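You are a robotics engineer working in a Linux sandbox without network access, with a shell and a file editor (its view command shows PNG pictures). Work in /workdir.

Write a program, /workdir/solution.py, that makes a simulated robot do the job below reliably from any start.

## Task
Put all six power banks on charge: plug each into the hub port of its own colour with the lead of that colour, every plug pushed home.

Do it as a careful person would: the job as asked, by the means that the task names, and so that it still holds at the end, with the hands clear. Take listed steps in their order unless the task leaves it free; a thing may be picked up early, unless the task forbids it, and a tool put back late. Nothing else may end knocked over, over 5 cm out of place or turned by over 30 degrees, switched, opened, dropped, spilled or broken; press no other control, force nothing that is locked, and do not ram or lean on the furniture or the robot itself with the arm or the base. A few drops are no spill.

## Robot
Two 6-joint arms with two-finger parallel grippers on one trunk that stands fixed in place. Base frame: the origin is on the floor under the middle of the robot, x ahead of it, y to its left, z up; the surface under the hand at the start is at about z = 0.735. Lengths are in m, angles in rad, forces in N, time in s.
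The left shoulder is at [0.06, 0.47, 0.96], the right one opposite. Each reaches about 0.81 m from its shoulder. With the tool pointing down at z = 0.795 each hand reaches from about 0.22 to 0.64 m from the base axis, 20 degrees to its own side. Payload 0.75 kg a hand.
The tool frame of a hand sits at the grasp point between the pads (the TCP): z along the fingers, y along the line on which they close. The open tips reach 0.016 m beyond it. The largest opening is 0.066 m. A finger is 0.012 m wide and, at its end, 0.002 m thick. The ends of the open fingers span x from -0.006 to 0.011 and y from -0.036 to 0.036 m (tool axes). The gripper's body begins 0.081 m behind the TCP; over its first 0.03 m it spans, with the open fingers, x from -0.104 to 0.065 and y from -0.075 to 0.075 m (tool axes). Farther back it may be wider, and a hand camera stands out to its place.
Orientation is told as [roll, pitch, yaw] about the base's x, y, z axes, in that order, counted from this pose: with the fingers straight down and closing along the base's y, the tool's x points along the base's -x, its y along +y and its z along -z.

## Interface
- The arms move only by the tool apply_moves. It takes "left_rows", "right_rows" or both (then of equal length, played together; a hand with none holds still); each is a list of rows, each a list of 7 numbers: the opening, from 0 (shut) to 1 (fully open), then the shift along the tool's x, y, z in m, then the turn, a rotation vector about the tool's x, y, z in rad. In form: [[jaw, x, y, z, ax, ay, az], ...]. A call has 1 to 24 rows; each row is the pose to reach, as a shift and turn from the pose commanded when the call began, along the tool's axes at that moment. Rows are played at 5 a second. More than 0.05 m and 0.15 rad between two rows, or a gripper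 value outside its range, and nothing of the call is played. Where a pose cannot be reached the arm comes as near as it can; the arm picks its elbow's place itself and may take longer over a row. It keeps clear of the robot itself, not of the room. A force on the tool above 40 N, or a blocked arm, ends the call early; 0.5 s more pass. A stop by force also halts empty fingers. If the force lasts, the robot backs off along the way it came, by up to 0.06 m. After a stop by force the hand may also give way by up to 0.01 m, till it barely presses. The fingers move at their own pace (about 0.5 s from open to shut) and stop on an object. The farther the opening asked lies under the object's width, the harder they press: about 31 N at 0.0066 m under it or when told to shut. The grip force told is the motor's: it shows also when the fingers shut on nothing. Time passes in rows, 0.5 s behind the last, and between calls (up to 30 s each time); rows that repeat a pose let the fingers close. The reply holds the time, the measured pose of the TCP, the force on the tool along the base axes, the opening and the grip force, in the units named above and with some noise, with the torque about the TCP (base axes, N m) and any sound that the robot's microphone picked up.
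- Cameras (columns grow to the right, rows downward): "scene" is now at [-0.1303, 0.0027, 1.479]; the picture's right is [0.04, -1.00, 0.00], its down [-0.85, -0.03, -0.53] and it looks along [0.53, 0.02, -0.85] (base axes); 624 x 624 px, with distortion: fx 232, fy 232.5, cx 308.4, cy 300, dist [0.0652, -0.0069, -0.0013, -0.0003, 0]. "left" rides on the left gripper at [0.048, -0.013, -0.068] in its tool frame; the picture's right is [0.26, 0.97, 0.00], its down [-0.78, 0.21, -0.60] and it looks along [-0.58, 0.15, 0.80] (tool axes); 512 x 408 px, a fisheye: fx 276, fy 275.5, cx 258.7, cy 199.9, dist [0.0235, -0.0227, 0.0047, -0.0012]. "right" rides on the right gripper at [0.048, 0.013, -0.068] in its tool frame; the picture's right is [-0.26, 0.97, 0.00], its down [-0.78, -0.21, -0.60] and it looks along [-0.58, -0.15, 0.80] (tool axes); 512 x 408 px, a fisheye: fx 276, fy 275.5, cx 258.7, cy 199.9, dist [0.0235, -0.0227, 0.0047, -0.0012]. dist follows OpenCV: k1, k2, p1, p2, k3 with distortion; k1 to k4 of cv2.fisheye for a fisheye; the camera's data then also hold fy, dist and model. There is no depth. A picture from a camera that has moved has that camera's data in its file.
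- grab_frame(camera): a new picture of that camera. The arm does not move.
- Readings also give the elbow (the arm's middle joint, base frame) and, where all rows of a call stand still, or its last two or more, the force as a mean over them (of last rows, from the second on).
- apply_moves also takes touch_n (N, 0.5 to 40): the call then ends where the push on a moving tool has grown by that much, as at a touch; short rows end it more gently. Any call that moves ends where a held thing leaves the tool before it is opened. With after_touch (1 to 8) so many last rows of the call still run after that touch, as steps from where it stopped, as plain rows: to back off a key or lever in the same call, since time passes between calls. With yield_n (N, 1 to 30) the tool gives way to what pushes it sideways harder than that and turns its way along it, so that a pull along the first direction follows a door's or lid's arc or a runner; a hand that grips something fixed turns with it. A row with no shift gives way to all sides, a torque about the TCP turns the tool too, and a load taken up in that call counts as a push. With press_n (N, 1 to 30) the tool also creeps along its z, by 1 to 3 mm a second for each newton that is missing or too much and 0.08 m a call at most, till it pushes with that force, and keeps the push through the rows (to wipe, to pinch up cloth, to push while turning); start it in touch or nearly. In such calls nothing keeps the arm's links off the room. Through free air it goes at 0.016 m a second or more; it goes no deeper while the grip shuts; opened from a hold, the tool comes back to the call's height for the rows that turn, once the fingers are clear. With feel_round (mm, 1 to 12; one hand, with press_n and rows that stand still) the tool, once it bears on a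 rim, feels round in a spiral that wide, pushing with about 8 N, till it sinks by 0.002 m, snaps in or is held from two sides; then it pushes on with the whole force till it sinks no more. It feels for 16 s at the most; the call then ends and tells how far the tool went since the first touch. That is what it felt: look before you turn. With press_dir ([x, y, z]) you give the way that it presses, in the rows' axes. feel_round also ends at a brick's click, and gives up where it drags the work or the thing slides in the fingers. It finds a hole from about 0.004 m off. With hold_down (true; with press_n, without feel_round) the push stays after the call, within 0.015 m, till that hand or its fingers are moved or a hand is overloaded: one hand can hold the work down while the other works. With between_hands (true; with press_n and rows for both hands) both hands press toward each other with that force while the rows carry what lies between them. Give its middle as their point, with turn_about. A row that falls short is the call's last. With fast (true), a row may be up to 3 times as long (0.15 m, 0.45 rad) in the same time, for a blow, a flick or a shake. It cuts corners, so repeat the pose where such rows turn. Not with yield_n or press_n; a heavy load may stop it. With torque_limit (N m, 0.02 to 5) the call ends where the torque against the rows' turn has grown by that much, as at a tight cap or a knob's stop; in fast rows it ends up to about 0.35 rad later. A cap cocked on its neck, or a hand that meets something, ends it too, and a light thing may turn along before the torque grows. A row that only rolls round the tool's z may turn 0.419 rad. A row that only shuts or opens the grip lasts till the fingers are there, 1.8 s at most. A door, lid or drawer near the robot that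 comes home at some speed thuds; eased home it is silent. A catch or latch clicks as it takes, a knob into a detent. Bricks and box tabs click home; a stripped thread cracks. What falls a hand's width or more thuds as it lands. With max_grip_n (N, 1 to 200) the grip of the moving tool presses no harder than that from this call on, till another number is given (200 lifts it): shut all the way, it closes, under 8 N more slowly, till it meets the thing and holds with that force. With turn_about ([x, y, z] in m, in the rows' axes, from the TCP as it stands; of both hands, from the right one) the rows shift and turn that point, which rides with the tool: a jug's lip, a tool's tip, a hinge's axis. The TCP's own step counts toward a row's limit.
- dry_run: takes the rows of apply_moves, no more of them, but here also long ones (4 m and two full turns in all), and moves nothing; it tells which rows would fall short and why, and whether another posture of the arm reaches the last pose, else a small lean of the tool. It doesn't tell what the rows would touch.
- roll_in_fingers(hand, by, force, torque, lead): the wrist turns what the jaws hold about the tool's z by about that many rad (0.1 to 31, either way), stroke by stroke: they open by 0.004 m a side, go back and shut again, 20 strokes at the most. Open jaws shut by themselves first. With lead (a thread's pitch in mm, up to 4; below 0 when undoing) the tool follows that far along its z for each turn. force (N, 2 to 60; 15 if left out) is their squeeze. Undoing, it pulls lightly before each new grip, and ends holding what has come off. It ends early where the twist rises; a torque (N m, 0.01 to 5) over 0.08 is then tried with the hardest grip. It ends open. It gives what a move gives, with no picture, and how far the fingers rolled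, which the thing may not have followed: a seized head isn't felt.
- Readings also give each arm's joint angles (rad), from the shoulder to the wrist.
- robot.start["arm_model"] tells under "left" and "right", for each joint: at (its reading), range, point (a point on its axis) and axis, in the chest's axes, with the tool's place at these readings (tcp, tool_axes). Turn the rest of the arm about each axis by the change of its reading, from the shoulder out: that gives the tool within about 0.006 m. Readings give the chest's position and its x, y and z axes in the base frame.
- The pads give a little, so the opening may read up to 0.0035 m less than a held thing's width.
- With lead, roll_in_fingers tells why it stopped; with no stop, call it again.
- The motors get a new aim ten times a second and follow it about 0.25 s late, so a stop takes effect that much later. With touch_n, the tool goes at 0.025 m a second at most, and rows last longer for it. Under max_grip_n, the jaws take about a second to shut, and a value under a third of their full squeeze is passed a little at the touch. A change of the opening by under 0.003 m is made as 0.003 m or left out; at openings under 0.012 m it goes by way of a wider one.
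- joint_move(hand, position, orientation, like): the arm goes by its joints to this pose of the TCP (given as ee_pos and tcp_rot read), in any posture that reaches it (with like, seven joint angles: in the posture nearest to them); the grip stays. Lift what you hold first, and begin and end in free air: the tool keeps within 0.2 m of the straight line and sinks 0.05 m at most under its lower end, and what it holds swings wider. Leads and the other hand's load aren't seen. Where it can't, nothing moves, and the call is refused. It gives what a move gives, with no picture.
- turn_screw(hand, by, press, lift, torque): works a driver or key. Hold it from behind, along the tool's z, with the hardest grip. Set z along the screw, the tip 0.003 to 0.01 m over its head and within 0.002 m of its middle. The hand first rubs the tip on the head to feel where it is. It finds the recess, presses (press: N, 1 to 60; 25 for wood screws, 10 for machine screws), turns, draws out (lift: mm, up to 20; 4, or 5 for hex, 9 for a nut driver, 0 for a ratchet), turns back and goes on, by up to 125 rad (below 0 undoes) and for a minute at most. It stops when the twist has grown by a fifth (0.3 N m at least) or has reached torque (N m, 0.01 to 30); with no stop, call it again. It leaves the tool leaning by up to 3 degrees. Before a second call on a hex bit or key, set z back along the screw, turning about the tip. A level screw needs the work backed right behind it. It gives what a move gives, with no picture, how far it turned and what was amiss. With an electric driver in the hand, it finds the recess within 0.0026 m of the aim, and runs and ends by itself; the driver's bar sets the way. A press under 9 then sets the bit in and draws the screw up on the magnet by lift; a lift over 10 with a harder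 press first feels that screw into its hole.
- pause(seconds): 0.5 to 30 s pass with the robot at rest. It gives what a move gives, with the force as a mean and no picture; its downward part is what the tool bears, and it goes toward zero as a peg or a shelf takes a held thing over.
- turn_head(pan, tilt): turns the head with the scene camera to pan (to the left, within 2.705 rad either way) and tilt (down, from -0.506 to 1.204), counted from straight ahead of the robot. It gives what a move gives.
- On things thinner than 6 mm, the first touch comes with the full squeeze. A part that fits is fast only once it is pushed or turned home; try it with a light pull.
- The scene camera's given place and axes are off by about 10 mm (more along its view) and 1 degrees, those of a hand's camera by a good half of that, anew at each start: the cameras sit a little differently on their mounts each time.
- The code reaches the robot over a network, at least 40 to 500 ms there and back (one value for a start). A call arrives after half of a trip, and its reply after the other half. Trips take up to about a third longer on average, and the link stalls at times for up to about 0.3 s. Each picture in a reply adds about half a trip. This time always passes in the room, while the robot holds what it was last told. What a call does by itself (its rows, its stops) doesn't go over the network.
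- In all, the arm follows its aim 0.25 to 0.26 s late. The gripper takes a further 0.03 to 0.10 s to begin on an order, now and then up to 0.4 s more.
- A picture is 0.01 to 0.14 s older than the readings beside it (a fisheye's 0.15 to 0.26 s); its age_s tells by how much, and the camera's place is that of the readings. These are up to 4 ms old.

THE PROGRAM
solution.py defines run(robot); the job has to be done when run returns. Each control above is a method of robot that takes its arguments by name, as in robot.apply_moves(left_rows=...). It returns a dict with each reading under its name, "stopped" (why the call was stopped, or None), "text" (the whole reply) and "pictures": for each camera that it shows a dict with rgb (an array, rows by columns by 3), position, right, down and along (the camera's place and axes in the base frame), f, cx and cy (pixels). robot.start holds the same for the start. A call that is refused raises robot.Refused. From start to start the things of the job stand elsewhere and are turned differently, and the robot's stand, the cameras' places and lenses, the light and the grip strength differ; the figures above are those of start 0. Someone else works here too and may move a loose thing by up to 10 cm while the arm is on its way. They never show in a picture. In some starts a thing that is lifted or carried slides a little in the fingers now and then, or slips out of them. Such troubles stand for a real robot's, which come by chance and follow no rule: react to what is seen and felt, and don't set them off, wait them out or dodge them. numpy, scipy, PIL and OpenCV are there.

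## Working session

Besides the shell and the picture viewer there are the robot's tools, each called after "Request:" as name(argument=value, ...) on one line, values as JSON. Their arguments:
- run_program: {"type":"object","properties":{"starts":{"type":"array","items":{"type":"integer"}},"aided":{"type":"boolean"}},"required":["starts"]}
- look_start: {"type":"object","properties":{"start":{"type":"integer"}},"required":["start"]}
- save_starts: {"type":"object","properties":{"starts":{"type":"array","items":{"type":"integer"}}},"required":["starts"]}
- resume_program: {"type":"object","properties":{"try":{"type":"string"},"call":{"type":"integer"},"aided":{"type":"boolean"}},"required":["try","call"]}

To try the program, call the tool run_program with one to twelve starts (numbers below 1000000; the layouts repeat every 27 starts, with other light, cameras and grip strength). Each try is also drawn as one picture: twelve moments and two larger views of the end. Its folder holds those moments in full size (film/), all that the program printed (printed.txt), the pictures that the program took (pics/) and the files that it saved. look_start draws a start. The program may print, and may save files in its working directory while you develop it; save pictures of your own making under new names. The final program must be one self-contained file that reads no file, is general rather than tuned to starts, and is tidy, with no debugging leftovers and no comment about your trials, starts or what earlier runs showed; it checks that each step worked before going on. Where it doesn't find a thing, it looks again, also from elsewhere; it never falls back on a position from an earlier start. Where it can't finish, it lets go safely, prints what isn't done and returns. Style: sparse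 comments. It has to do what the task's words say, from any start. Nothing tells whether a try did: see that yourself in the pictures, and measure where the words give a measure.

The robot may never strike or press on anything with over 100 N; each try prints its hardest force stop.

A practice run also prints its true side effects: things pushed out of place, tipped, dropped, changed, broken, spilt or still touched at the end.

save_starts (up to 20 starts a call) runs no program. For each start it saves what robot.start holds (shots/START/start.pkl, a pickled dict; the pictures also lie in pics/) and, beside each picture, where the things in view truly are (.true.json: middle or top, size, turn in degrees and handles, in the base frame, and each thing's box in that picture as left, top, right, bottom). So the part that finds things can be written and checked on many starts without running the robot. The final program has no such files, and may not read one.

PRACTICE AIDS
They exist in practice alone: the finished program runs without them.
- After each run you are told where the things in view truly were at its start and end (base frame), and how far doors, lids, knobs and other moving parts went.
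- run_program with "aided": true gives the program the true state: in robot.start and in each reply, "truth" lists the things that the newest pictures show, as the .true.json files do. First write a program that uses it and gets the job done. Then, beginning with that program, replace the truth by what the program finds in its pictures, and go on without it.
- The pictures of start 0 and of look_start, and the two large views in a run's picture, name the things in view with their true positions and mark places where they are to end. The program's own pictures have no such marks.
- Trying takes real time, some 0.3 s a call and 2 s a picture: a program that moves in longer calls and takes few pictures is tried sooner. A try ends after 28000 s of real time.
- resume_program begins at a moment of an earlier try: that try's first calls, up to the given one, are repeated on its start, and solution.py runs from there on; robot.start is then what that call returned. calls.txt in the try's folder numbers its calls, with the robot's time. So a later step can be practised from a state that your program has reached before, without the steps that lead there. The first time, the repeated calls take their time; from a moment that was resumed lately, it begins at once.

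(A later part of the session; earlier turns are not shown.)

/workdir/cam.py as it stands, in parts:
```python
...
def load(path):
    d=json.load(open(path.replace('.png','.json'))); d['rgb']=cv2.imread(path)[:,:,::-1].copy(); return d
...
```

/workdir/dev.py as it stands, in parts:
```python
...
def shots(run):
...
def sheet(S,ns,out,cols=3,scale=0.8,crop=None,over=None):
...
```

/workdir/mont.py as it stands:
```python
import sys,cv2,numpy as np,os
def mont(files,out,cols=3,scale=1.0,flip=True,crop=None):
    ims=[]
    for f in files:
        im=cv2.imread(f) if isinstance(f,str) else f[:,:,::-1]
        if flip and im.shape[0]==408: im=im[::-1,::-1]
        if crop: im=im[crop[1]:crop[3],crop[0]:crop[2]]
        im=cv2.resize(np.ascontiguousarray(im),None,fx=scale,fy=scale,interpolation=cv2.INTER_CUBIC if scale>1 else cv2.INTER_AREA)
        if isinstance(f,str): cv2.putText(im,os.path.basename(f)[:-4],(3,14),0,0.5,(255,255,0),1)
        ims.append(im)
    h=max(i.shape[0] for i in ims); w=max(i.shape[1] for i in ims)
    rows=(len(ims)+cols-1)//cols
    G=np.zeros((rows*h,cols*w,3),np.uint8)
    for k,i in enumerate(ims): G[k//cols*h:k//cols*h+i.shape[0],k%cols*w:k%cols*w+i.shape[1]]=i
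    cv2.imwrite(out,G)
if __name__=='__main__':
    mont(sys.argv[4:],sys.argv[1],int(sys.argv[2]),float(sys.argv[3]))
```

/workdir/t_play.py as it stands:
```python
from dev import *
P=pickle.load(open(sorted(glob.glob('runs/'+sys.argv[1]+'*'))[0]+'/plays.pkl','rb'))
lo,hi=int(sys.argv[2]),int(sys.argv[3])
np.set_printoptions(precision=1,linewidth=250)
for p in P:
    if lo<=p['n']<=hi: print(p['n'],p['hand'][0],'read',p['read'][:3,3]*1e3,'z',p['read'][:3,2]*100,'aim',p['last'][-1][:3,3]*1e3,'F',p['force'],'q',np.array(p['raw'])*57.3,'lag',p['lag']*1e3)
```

```bash
cd /workdir; python3 t_play.py 034_start14 59 64 | cut -c1-220; python3 t_play.py 034_start24 273 278 | cut -c1-220; python3 t_play.py 034_start4 65 70 | cut -c1-220; sed -n 58,64p runs/034_start14/calls.txt | cut -c1-400; sed -n '/PLAN wide red/,/HOME wide red/p' runs/034_start2/printed.txt | cut -c1-170 | head -70
```

```text
60 l read [244.2 156.7 779.1] z [-19.9 -29.2 -93.6] aim [241.2 159.6 773.1] F [ 1.4 -1.2  4. ] q [  48.7   22.6    0.   123.1   37.    34.7 -107.8] lag [ -1.1 -15.8  -2.6   0.4   0.    2.3]
62 l read [242.7 148.9 769.7] z [-20.5 -28.8 -93.6] aim [240.7 147.9 764.9] F [-3.4  4.7  4. ] q [  49.7   24.9    0.   121.6   37.7   34.1 -108.3] lag [ -7.4 -12.9  -1.7 -11.7  14.5   2.7]
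63 l read [240.5 149.8 768.5] z [-20.5 -28.8 -93.6] aim [238.5 149.2 771.2] F [ 5.  -5.6 -5.7] q [  49.9   24.9    0.   122.1   38.2   33.6 -108.7] lag [-6.3 12.1 -9.1 -3.1  6.4 -4.2]
64 l read [238.  151.1 755.8] z [-20.6 -28.5 -93.6] aim [234.1 154.7 748.8] F [ 0.4  1.7 10. ] q [  50.1   26.8    0.   122.4   40.1   31.9 -110.8] lag [ -2.3 -16.9  -6.4  -6.2   5.2   2.9]
274 l read [294.  253.4 781.2] z [-15.3 -28.8 -94.5] aim [290.5 257.4 776.7] F [ 2.1 -1.3  4.8] q [  31.    18.5    0.   129.9   34.1   35.5 -122.8] lag [ 1.1 -9.1 -8.1 10.   3.8 -6.8]
276 l read [287.9 252.1 770.9] z [-15.6 -28.6 -94.5] aim [283.6 256.2 766.7] F [ 2.4 -0.3  4.4] q [  31.8   20.     0.   130.7   36.    33.5 -124.1] lag [ -0.1  -7.  -11.2   7.    5.7  -3.8]
277 l read [288.1 251.8 773.2] z [-15.1 -29.2 -94.4] aim [287.5 254.8 775.5] F [ 5.2 -3.7 -6.8] q [  31.8   19.5    0.   131.1   36.4   33.4 -124.8] lag [  2.   14.5 -10.5  14.2   3.8 -15.8]
278 l read [284.6 254.3 757.4] z [-16.2 -28.5 -94.5] aim [282.8 258.3 753.9] F [0.6 0.6 4.4] q [  31.7   22.3    0.   131.4   38.8   31.5 -127.6] lag [  2.6  -7.5  -4.9  14.5   5.2 -18.3]
66 l read [343.4 316.5 782. ] z [   0.2   -0.7 -100. ] aim [338.3 317.9 776.9] F [ 3.  -1.3  4.1] q [ 28.3  17.9   0.  127.    0.5  34.8 -64.1] lag [ -4.3 -10.4 -10.5   1.7   7.   -9.6]
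68 l read [338.5 314.1 770.7] z [  -0.2   -0.4 -100. ] aim [332.9 314.4 765.7] F [ 2.6 -1.   4.8] q [ 29.1  19.6   0.  127.6   0.4  32.8 -63.3] lag [ -7.5 -10.9  -9.5  -0.7   7.  -13.4]
69 l read [335.8 313.  756.4] z [  -1.1    0.  -100. ] aim [332.2 313.9 752.5] F [1.6 0.2 4.2] q [ 29.5  22.2   0.  127.6   0.4  30.8 -62.9] lag [-3.  -7.9 -9.9 -0.4 13.3 -5.6]
70 l read [335.7 313.1 754.9] z [  -1.1    0.2 -100. ] aim [332.2 313.9 751. ] F [-0.5  1.   3.4] q [ 29.5  22.4   0.  127.6   0.4  30.5 -62.9] lag [-2.9 -8.  -9.4 -1.5 13.3 -4.8]
58 95.5 s apply_moves
59 95.5 s grab_frame
60 106.5 s apply_moves
61 106.5 s grab_frame
62 107.6 s apply_moves
63 108.6 s apply_moves
64 110.0 s apply_moves
PLAN wide red plug cost 0.00 right 0.45 False dock from [-28.3  79.4   4. ] [ 0.   0.  -6.1]
[90] mid 0.89 67 [322.  -62.5 735.3] [-1.   1.7 -3.7]
[92] near 0.76 55 [323.6 -62.6 735.9] [-1.3  1.  -3.7] 0.7
 down [1.5 1.3 2.9] [ 0.1  0.5 10.4]
[97] open 0.76 52 [-15.2  -1.1  26.1] [  -0.4 -153.    -0.8] width 0.0149 32.6
 carried [-1.5 -8.7  2.4] 0.0149
[100]  entry p 47 0.92 s 194 1.00 hold [-14.9  -0.5  24.1] 27.5 tip [-31.9 -44.   10.9] [-0.1 -0.1 -0.4]
[102]  down  p 47 0.90 s 155 1.00 hold [-14.7  -0.5  24. ] 27.4 tip [-22.5  -0.4  -1.4] [-0.3 -0.3  0.2]
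[104]  al0   p 46 0.88 s 182 1.00 hold [-14.8  -0.5  24. ] 27.0 tip [-5.7  0.1 -0.1] [-0.4 -0.5  0.2]
[106]  al1   p 45 0.87 s 177 0.99 hold [-14.7  -0.4  23.7] 26.9 tip [-1.5  0.4 -0.9] [-0.1  0.1 -0.2]
[108]  al2   p 48 0.92 s 158 0.98 hold [-14.7  -0.5  23.8] 27.1 tip [-0.5 -2.1 -3.9] [-0.3  0.1 -0. ]
[110]  al3   p 47 0.90 s 166 0.99 hold [-14.6  -0.5  23.7] 26.9 tip [-1.3  0.2 -1.3] [-0.2  0.   0.1]
[112]  al4   p 45 0.87 s 169 0.99 hold [-14.7  -0.4  23.8] 27.4 tip [ 0.1 -0.2  0.4] [-0.2  0.6  0.3]
   push 1.5 [2.2 0.6 1.1] F [-3.4 -5.1  1.6]
   push 1.5 [2.3 1.1 1.4] F [-5.3 -7.6  1.4]
   push 4.0 [2.2 1.7 1.4] F [-6.  -1.3  1.6]
   push 7.0 [2.3 1.8 1.2] F [-7.6  1.   1.8]
   push 9.5 [2.4 1.6 1.1] F [-11.   -2.1   0.5]
   push 12.0 [2.5 1.5 1.1] F [-16.5 -11.2   0.6]
   push 14.0 [2.6 1.4 1. ] F [-16.7  -4.3   0.5]
   push 16.0 [2.8 1.2 1. ] F [-18.2  -3.7   1.1]
   push 18.0 [4.4 1.4 1.9] F [-19.7  -5.5   1.3]
   push 18.0 [6.  1.9 3.2] F [-21.7  -9.9   2.8]
   push 18.0 [7.3 2.1 3.6] F [-21.9  -9.6   3.2]
   push 18.0 [8.3 2.3 4.2] F [-22.5 -11.2   3.7]
   push 20.0 [9.3 2.7 4.8] F [-23.5 -13.2   4. ]
   push 22.0 [10.1  3.1  4.9] F [-22.3  -9.7   3.5]
[128]  end   p 47 0.90 s 160 0.99 hold [-14.5  -0.4  23.6] 27.0 tip [ 1.5 -1.5  2.3] [0.5 0.1 1.4]
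   push 1.5 [ 0.5 -0.5 -0.2] F [-1.7 -0.8  1.1]
   push 4.0 [ 0.5 -0.3 -0.1] F [ -7.8 -10.2   1.9]
   push 7.0 [ 0.5 -0.6 -0.2] F [-8.8 -6.8  1.8]
   push 9.5 [ 0.6 -0.5 -0.2] F [-11.6  -5.5   1.6]
   push 12.0 [ 0.7 -0.5 -0.3] F [-18.1 -14.3   3. ]
   push 14.0 [ 0.8 -0.6 -0.4] F [-19.2 -14.5   1.5]
   push 16.0 [ 1.  -0.7 -0.4] F [-19.8  -8.9   2.1]
   push 18.0 [6.6 0.1 2.7] F [-19.4  -8.9   2.1]
   push 18.0 [14.1  0.5  6. ] F [-19.7 -10.1   3.9]
[139]  end   p 47 0.90 s 151 0.97 hold [-14.5  -0.4  23.4] 26.7 tip [-2.6 -2.8  3.9] [ 0.4 -0.2  4.2]
[142]  al0   p 47 0.90 s 151 0.96 hold [-14.8  -0.5  23.8] 26.4 tip [-27.6  -9.4   0.9] [-0.4 -1.3  3.6]
[144]  al1   p 41 0.79 s 161 0.96 hold [-14.7  -0.4  23.8] 28.4 tip [-1.3  1.1  0.2] [0.1 2.1 0.3]
[146]  al2   p 47 0.90 s 169 0.99 hold [-14.4  -0.4  23.4] 26.9 tip [-0.1  1.2 -0.2] [ 0.1 -1.  -0.2]
[148]  al3   p 47 0.90 s 163 0.99 hold [-14.7  -0.5  23.6] 26.3 tip [ 0.1 -2.9 -4.1] [-0.5 -0.6 -0. ]
[150]  al4   p 45 0.87 s 160 0.99 hold [-14.5  -0.4  23.4] 26.6 tip [-1.3 -0.4 -1.8] [ 0.1 -0.   0.3]
[152]  al5   p 48 0.92 s 173 0.98 hold [-14.5  -0.4  23.5] 26.5 tip [0.2 2.4 4. ] [ 0.1 -0.4  0. ]
[154]  al6   p 47 0.90 s 170 0.98 hold [-14.4  -0.4  23.4] 26.7 tip [0.7 1.1 1.9] [0.1 0.1 0. ]
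[156]  al7   p 47 0.90 s 165 0.97 hold [-14.4  -0.4  23.4] 26.8 tip [ 0.6 -1.3 -0.8] [-0.2  0.2 -0.1]
   push 1.5 [2.1 0.7 0.9] F [-3.3 -5.9  2.4]
   push 1.5 [2.4 0.9 0.2] F [-3.9 -6.   2.3]
   push 4.0 [3.4 1.5 0.2] F [ -8.2 -11.4   2. ]
   push 7.0 [4.3 1.2 0.1] F [-9.5 -6.3  1.3]
   push 9.5 [ 5.6  1.6 -0.1] F [-8.8  3.4  1.9]
   push 9.5 [ 5.7  1.5 -0.1] F [-13.   -7.    2.8]
   push 12.0 [ 6.2  1.3 -0.1] F [-14.1  -7.6   0.1]
   push 14.0 [ 6.8  0.9 -0.2] F [-14.9  -4.6  -0.6]
   push 16.0 [13.5  1.9  0.5] F [-12.1   6.2  -1.6]
   push 16.0 [20.1  2.7  1.7] F [-14.6  -3.8  -4.7]
[168]  end   p 40 0.80 SLID(0.69) s 164 0.99 hold [-11.9  -0.   22.6] 32.4 tip [ 4.7  0.3 -0.1] [0.1 5.6 2.8]
   push 1.5 [ 0.   0.  -0.2] F [ -4.7 -12.2   1.5]
   push 4.0 [ 0.1  0.1 -0.4] F [-5.3 -1.4  2.7]
   push 7.0 [ 0.1  0.3 -0.9] F [-10.5 -11.4   2.5]
   push 9.5 [ 0.3  0.2 -1. ] F [-11.5  -4.    2.5]
   push 12.0 [ 0.6  0.1 -1. ] F [-11.6   2.9   1. ]
   push 14.0 [ 3.8  0.3 -0.7] F [-14.   -6.   -0.2]
   push 14.0 [ 7.9  0.9 -0.1] F [-14.1  -8.3  -2. ]
   push 14.0 [9.6 1.1 0. ] F [-14.7  -7.3  -1.6]
   push 14.0 [11.2  1.8  0.1] F [-15.1  -8.9  -0.9]
[180]  end   p 47 0.98 s 164 0.99 hold [-11.7  -0.   23. ] 33.6 tip [3.9 0.2 0.3] [-0.2  0.6  2.3]
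   push 1.5 [-0.2 -0.1 -0. ] F [-0.2  2.   1.7]
   push 4.0 [-0.1 -0.1 -0. ] F [-2.5  6.6  2.2]
   push 7.0 [-0.  -0.3  0.1] F [ -9.5 -12.3   1.9]
```

```bash
cd /workdir; python3 -c "
from dev import *
ims=[]
for r,lo,hi in (('034_start14',58,77),('034_start24',272,295),('034_start4',64,87)):
    S=shots(r); ns=[n for n in S if lo<n<hi]; print(ns)
    sheet(S,(ns+ns[-1:]*4)[:4],'tmp/b.png',4,0.7); ims.append(cv2.imread('tmp/b.png'))
cv2.imwrite('tmp/a.png',np.vstack(ims))
"; grep -n "SHORT" -B8 -A12 runs/034_start24/printed.txt | cut -c1-250 | head -40
```

```text
[59, 61, 76]
[273, 275, 294]
[65, 67, 86]
167-[270]  seat s 135 0.97 p 49 0.98 [ 0.9 -0.1 -0.1] [-0.7 -0.8 -0.4]
168-HOME narrow yellow plug 270
169-[273]   saw wide green plug 0.97 [435.9 264.7] -5
170-   saw narrow green plug 0.99 [432.3 225.1] 0
171-  line green 55 True
172-   lies [ 30.  350.4   4. ] [ 0.   0.  -3.7] 0.00 [ 27.3 310.7   4. ] [0.  0.  1.3] 0.00
173-  ferry cost 1.92 left -2 7 [-50. -33.   0.] [ 0.  0. -0.] lean 0.00
174-FERRY green left 25 [-50. -33.] -0
175:[275]   SHORT ['stops so far: 1, the hardest at 40 N', 'stopped in row 1 (left hand): the force on the tool passed its limit at 40 N (the readings are from after the stop); the commanded pose is now the measured one']
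176-the left hand was stopped; trying again
177-[294]   saw wide green plug 0.99 [423.2 265.4] -10
178-   saw narrow green plug 0.97 [423.6 223.7] -10
179-  line green 55 True
180-   lies [ 17.2 350.7   4. ] [ 0.   0.  -8.7] 0.00 [ 18.6 309.1   4. ] [ 0.   0.  -8.7] 0.00
181-  ferry cost 1.77 left 0 7 [-50. -33.   0.] [ 0.  0. -0.] lean 0.00
182-FERRY green left 27 [-50. -33.] -0
183-[296]  tug shift -5,-3 0.89 width 1.4 [-4.7  2.   0.8] [-5.   6.4 17.4]
184-STEP wide green plug 313
185-[316]   saw wide green plug 0.99 [ 349.6 -103. ] -5
186-   saw narrow green plug 0.99 [ 349.  -144.2] -5
187-   saw narrow white plug 0.39 [ 331.8 -316.9] 15
```

View /workdir/tmp/a.png

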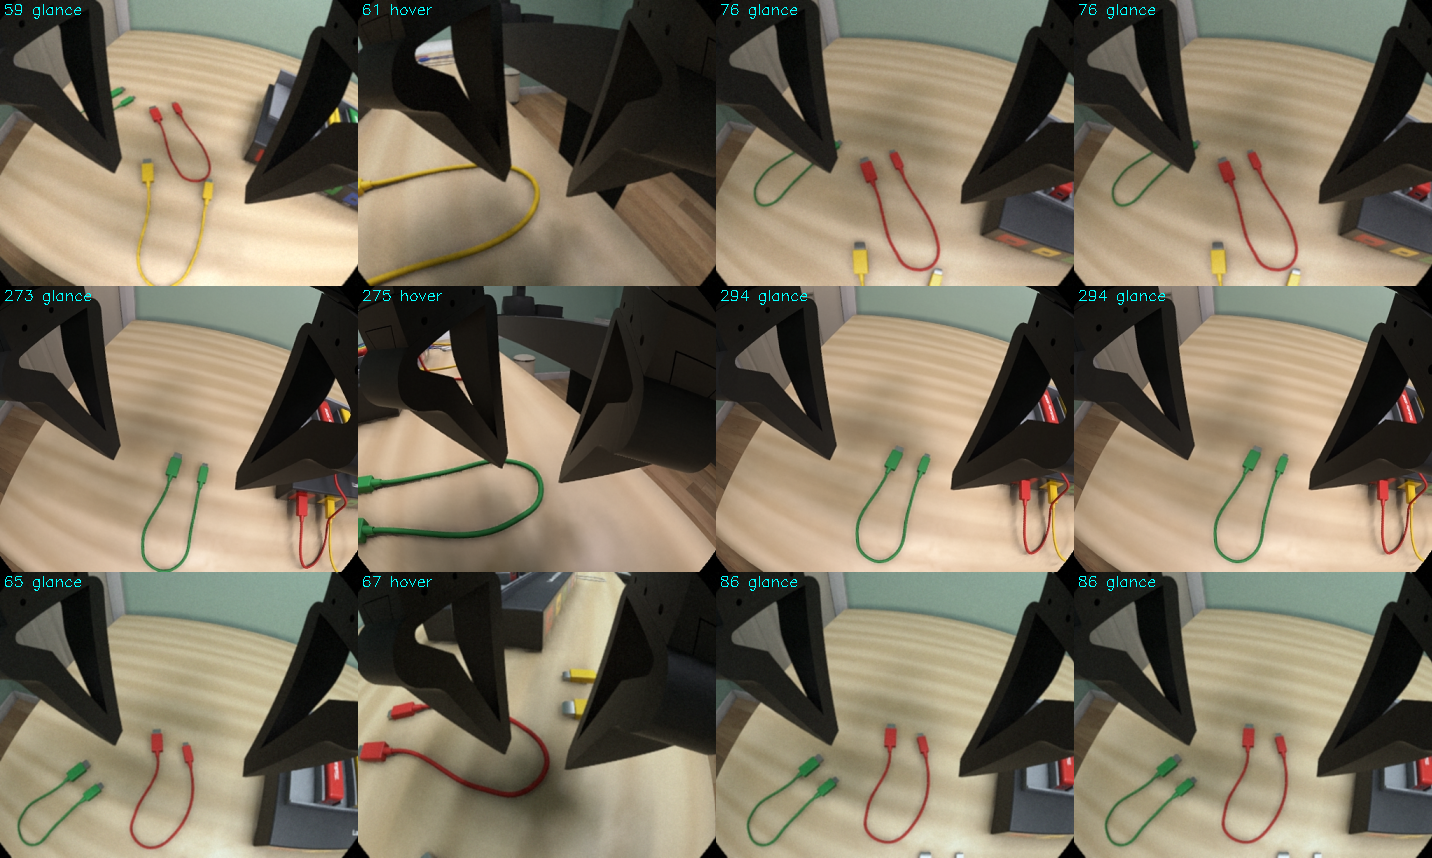

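```bash
cd /workdir; cat > t_stop.py <<'EOF'
from dev import *
np.set_printoptions(precision=1,linewidth=250)
for r in sys.argv[1:]:
  for d in sorted(glob.glob('runs/'+r+'*')):
    P=pickle.load(open(d+'/plays.pkl','rb'))
    for k,p in enumerate(P):
        if any('stopped in' in t for t in p['text']):
            print(d)
            for p in P[max(k-6,0):k+2]: print(' ',p['n'],p['hand'][0],'read',p['read'][:3,3]*1e3,'z',p['read'][:3,2]*100,'y',p['read'][:3,1]*100,'aim',p['last'][-1][:3,3]*1e3,'F',p['force'],[t[:60] for t in p['text'] if 'so far' not in t])
EOF
python3 t_stop.py 034 032_start4
```

```text
runs/034_start14
  62 l read [242.7 148.9 769.7] z [-20.5 -28.8 -93.6] y [ 80.7 -59.    0.5] aim [240.7 147.9 764.9] F [-3.4  4.7  4. ] []
  63 l read [240.5 149.8 768.5] z [-20.5 -28.8 -93.6] y [ 80.7 -59.    0.5] aim [238.5 149.2 771.2] F [ 5.  -5.6 -5.7] []
  64 l read [238.  151.1 755.8] z [-20.6 -28.5 -93.6] y [ 80.8 -59.    0.2] aim [234.1 154.7 748.8] F [ 0.4  1.7 10. ] []
  65 l read [238.3 151.  755.8] z [-20.7 -28.8 -93.5] y [ 81.  -58.7   0.2] aim [234.1 154.7 747.3] F [ 0.2  4.9 16.4] []
  66 l read [237.7 151.6 755.7] z [-21.2 -28.7 -93.4] y [ 81.1 -58.5  -0.5] aim [234.1 154.7 747.3] F [-2.9  7.3 18.4] []
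  67 l read [237.9 151.4 755.7] z [-21.1 -28.8 -93.4] y [ 81.3 -58.2  -0.5] aim [234.1 154.7 747.3] F [-1.6  6.  17.4] []
  68 l read [237.8 151.5 755.8] z [-21.1 -28.6 -93.5] y [ 81.2 -58.3  -0.5] aim [234.1 154.7 747.3] F [-1.3  5.5 17.7] ['stopped in row 1 (left hand): the force on the tool passed i']
  69 l read [237.7 151.6 755.8] z [-21.1 -28.6 -93.5] y [ 81.2 -58.3  -0.5] aim [237.8 151.5 755.8] F [-1.6  1.6  0.2] []
runs/034_start2
  685 r read [ 226.2 -621.8  753.8] z [-42.6   2.4 -90.4] y [-90.2  -8.1  42.3] aim [ 225.8 -628.5  752.7] F [-2.3  2.9 12.2] []
  686 r read [ 226.4 -621.8  752.6] z [-42.7   2.6 -90.4] y [-90.2  -8.2  42.3] aim [ 225.8 -628.5  752.7] F [-2.8  2.2  6.9] []
  687 r read [ 226.5 -621.9  752.4] z [-42.6   2.4 -90.4] y [-90.2  -8.1  42.3] aim [ 225.8 -628.5  751.2] F [-3.1  2.5 10.6] []
  688 r read [ 226.8 -621.7  750.8] z [-42.5   2.6 -90.5] y [-90.3  -8.2  42.2] aim [ 225.8 -628.5  751.2] F [-2.8  2.1  5.8] []
  689 r read [ 227.1 -621.8  750.5] z [-42.5   2.4 -90.5] y [-90.3  -8.2  42.2] aim [ 225.8 -628.5  749.7] F [-2.1  4.3 10.8] []
  690 r read [ 227.2 -622.1  749.8] z [-43.1   2.9 -90.2] y [-90.   -8.3  42.8] aim [ 225.8 -628.5  749.7] F [-3.5  4.4 11.5] []
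  691 r read [ 229.  -619.9  755. ] z [-41.9   4.8 -90.7] y [-90.6  -7.9  41.5] aim [ 231.7 -627.4  760.4] F [-1.4  1.1 -0.2] ['stopped in row 2 (right hand): the held thing left the tool;']
  693 r read [ 228.9 -620.4  755. ] z [-42.    4.4 -90.6] y [-90.6  -7.4  41.7] aim [ 229.  -619.9  755. ] F [ 0.6 -0.6  0.5] []
runs/034_start24
  280 l read [284.2 254.3 754.4] z [-16.2 -28.5 -94.5] y [ 82.4 -56.5   2.9] aim [282.8 258.3 750.9] F [-0.4  0.1  4.7] []
  281 l read [283.7 255.  752.9] z [-16.5 -28.4 -94.5] y [ 82.4 -56.6   2.6] aim [282.8 258.3 749.4] F [-1.9  1.8  3.9] []
  282 l read [283.5 254.8 751.5] z [-16.5 -28.4 -94.5] y [ 82.4 -56.6   2.6] aim [282.8 258.3 747.9] F [-1.9  0.9  7. ] []
  283 l read [283.7 254.7 751.4] z [-16.5 -28.6 -94.4] y [ 82.5 -56.4   2.6] aim [282.8 258.3 746.4] F [-1.4  2.6 11.9] []
  284 l read [281.6 256.6 751.2] z [-17.4 -28.2 -94.4] y [ 82.7 -56.2   1.5] aim [282.8 258.3 746.4] F [-4.9  6.  16.3] []
  285 l read [278.8 258.9 751.1] z [-18.3 -28.3 -94.1] y [ 82.8 -56.    0.8] aim [282.8 258.3 746.4] F [-5.7  9.1 23.3] []
  286 l read [278.2 259.4 751.1] z [-18.5 -28.4 -94.1] y [ 82.8 -56.1   0.7] aim [282.8 258.3 746.4] F [-6.   9.6 24.2] ['stopped in row 1 (left hand): the force on the tool passed i']
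  287 l read [277.7 259.9 751.1] z [-18.6 -28.4 -94.1] y [ 83.1 -55.6   0.4] aim [278.2 259.4 751.1] F [-1.   1.3  2.3] []
runs/034_start4
  72 l read [335.4 313.2 751.8] z [  -1.1    0.2 -100. ] y [99.9 -3.6 -1.1] aim [332.2 313.9 748. ] F [0.7 2.1 4.5] []
  73 l read [335.4 313.  751.3] z [  -1.1    0.2 -100. ] y [99.9 -3.6 -1.1] aim [332.2 313.9 746.5] F [-1.5  1.7  5.9] []
  74 l read [335.6 313.  751.2] z [  -1.1    0.  -100. ] y [99.9 -3.6 -1.1] aim [332.2 313.9 745. ] F [-1.4  2.6 10.7] []
  75 l read [337.5 313.1 751.2] z [  -0.4   -0.3 -100. ] y [99.9 -3.5 -0.4] aim [332.2 313.9 745. ] F [-0.   1.1  9.1] []
  76 l read [337.8 313.1 751.1] z [  -0.2   -0.3 -100. ] y [99.9 -3.5 -0.2] aim [332.2 313.9 743.5] F [-1.7  1.9 15.1] []
  77 l read [338.8 312.9 750.9] z [   0.4   -0.2 -100. ] y [99.9 -3.3  0.4] aim [332.2 313.9 743.5] F [-0.   1.9 16.3] []
  78 l read [338.3 312.8 751. ] z [   0.2   -0.3 -100. ] y [99.9 -3.5  0.2] aim [332.2 313.9 743.5] F [-0.7  1.9 17.3] ['stopped in row 1 (left hand): the force on the tool passed i']
  79 l read [338.4 312.7 751.1] z [   0.2   -0.3 -100. ] y [99.9 -3.5  0.2] aim [338.3 312.8 751. ] F [-2.7  1.4  0.9] []
runs/032_start4
  755 r read [ 406.  -489.7  753.9] z [ -0.5   4.1 -99.9] y [82.2 57.   1.9] aim [ 402.5 -495.6  752.3] F [ 2.6 -1.6  4.7] []
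  756 r read [ 405.9 -489.9  752.8] z [ -0.5   4.1 -99.9] y [82.2 57.   1.9] aim [ 402.5 -495.6  750.8] F [2.2 0.2 4. ] []
  757 r read [ 405.7 -489.8  751. ] z [ -0.4   4.  -99.9] y [82.1 57.   1.9] aim [ 402.5 -495.6  749.3] F [0.4 0.  8. ] []
  758 r read [ 405.8 -489.9  750.9] z [ -0.4   4.  -99.9] y [82.1 57.   1.9] aim [ 402.5 -495.6  747.8] F [-5.8  0.1 11.1] []
  759 r read [ 403.6 -492.   750.6] z [ -1.2   4.  -99.9] y [82.4 56.6  1.3] aim [ 402.5 -495.6  747.8] F [-6.5 -0.8 15.4] []
  760 r read [ 402.6 -493.4  750.8] z [ -1.6   4.  -99.9] y [82.6 56.3  0.9] aim [ 402.5 -495.6  747.8] F [-7.  -1.6 18.6] []
  761 r read [ 402.9 -493.3  751. ] z [ -1.5   4.1 -99.9] y [82.6 56.3  1.1] aim [ 402.5 -495.6  747.8] F [-6.2 -1.9 18.2] ['stopped in row 1 (right hand): the force on the tool passed ']
  763 r read [ 402.4 -492.8  751.1] z [ -1.6   4.3 -99.9] y [82.4 56.7  1.1] aim [ 402.9 -493.3  751. ] F [-3.   0.8  1.1] []
```

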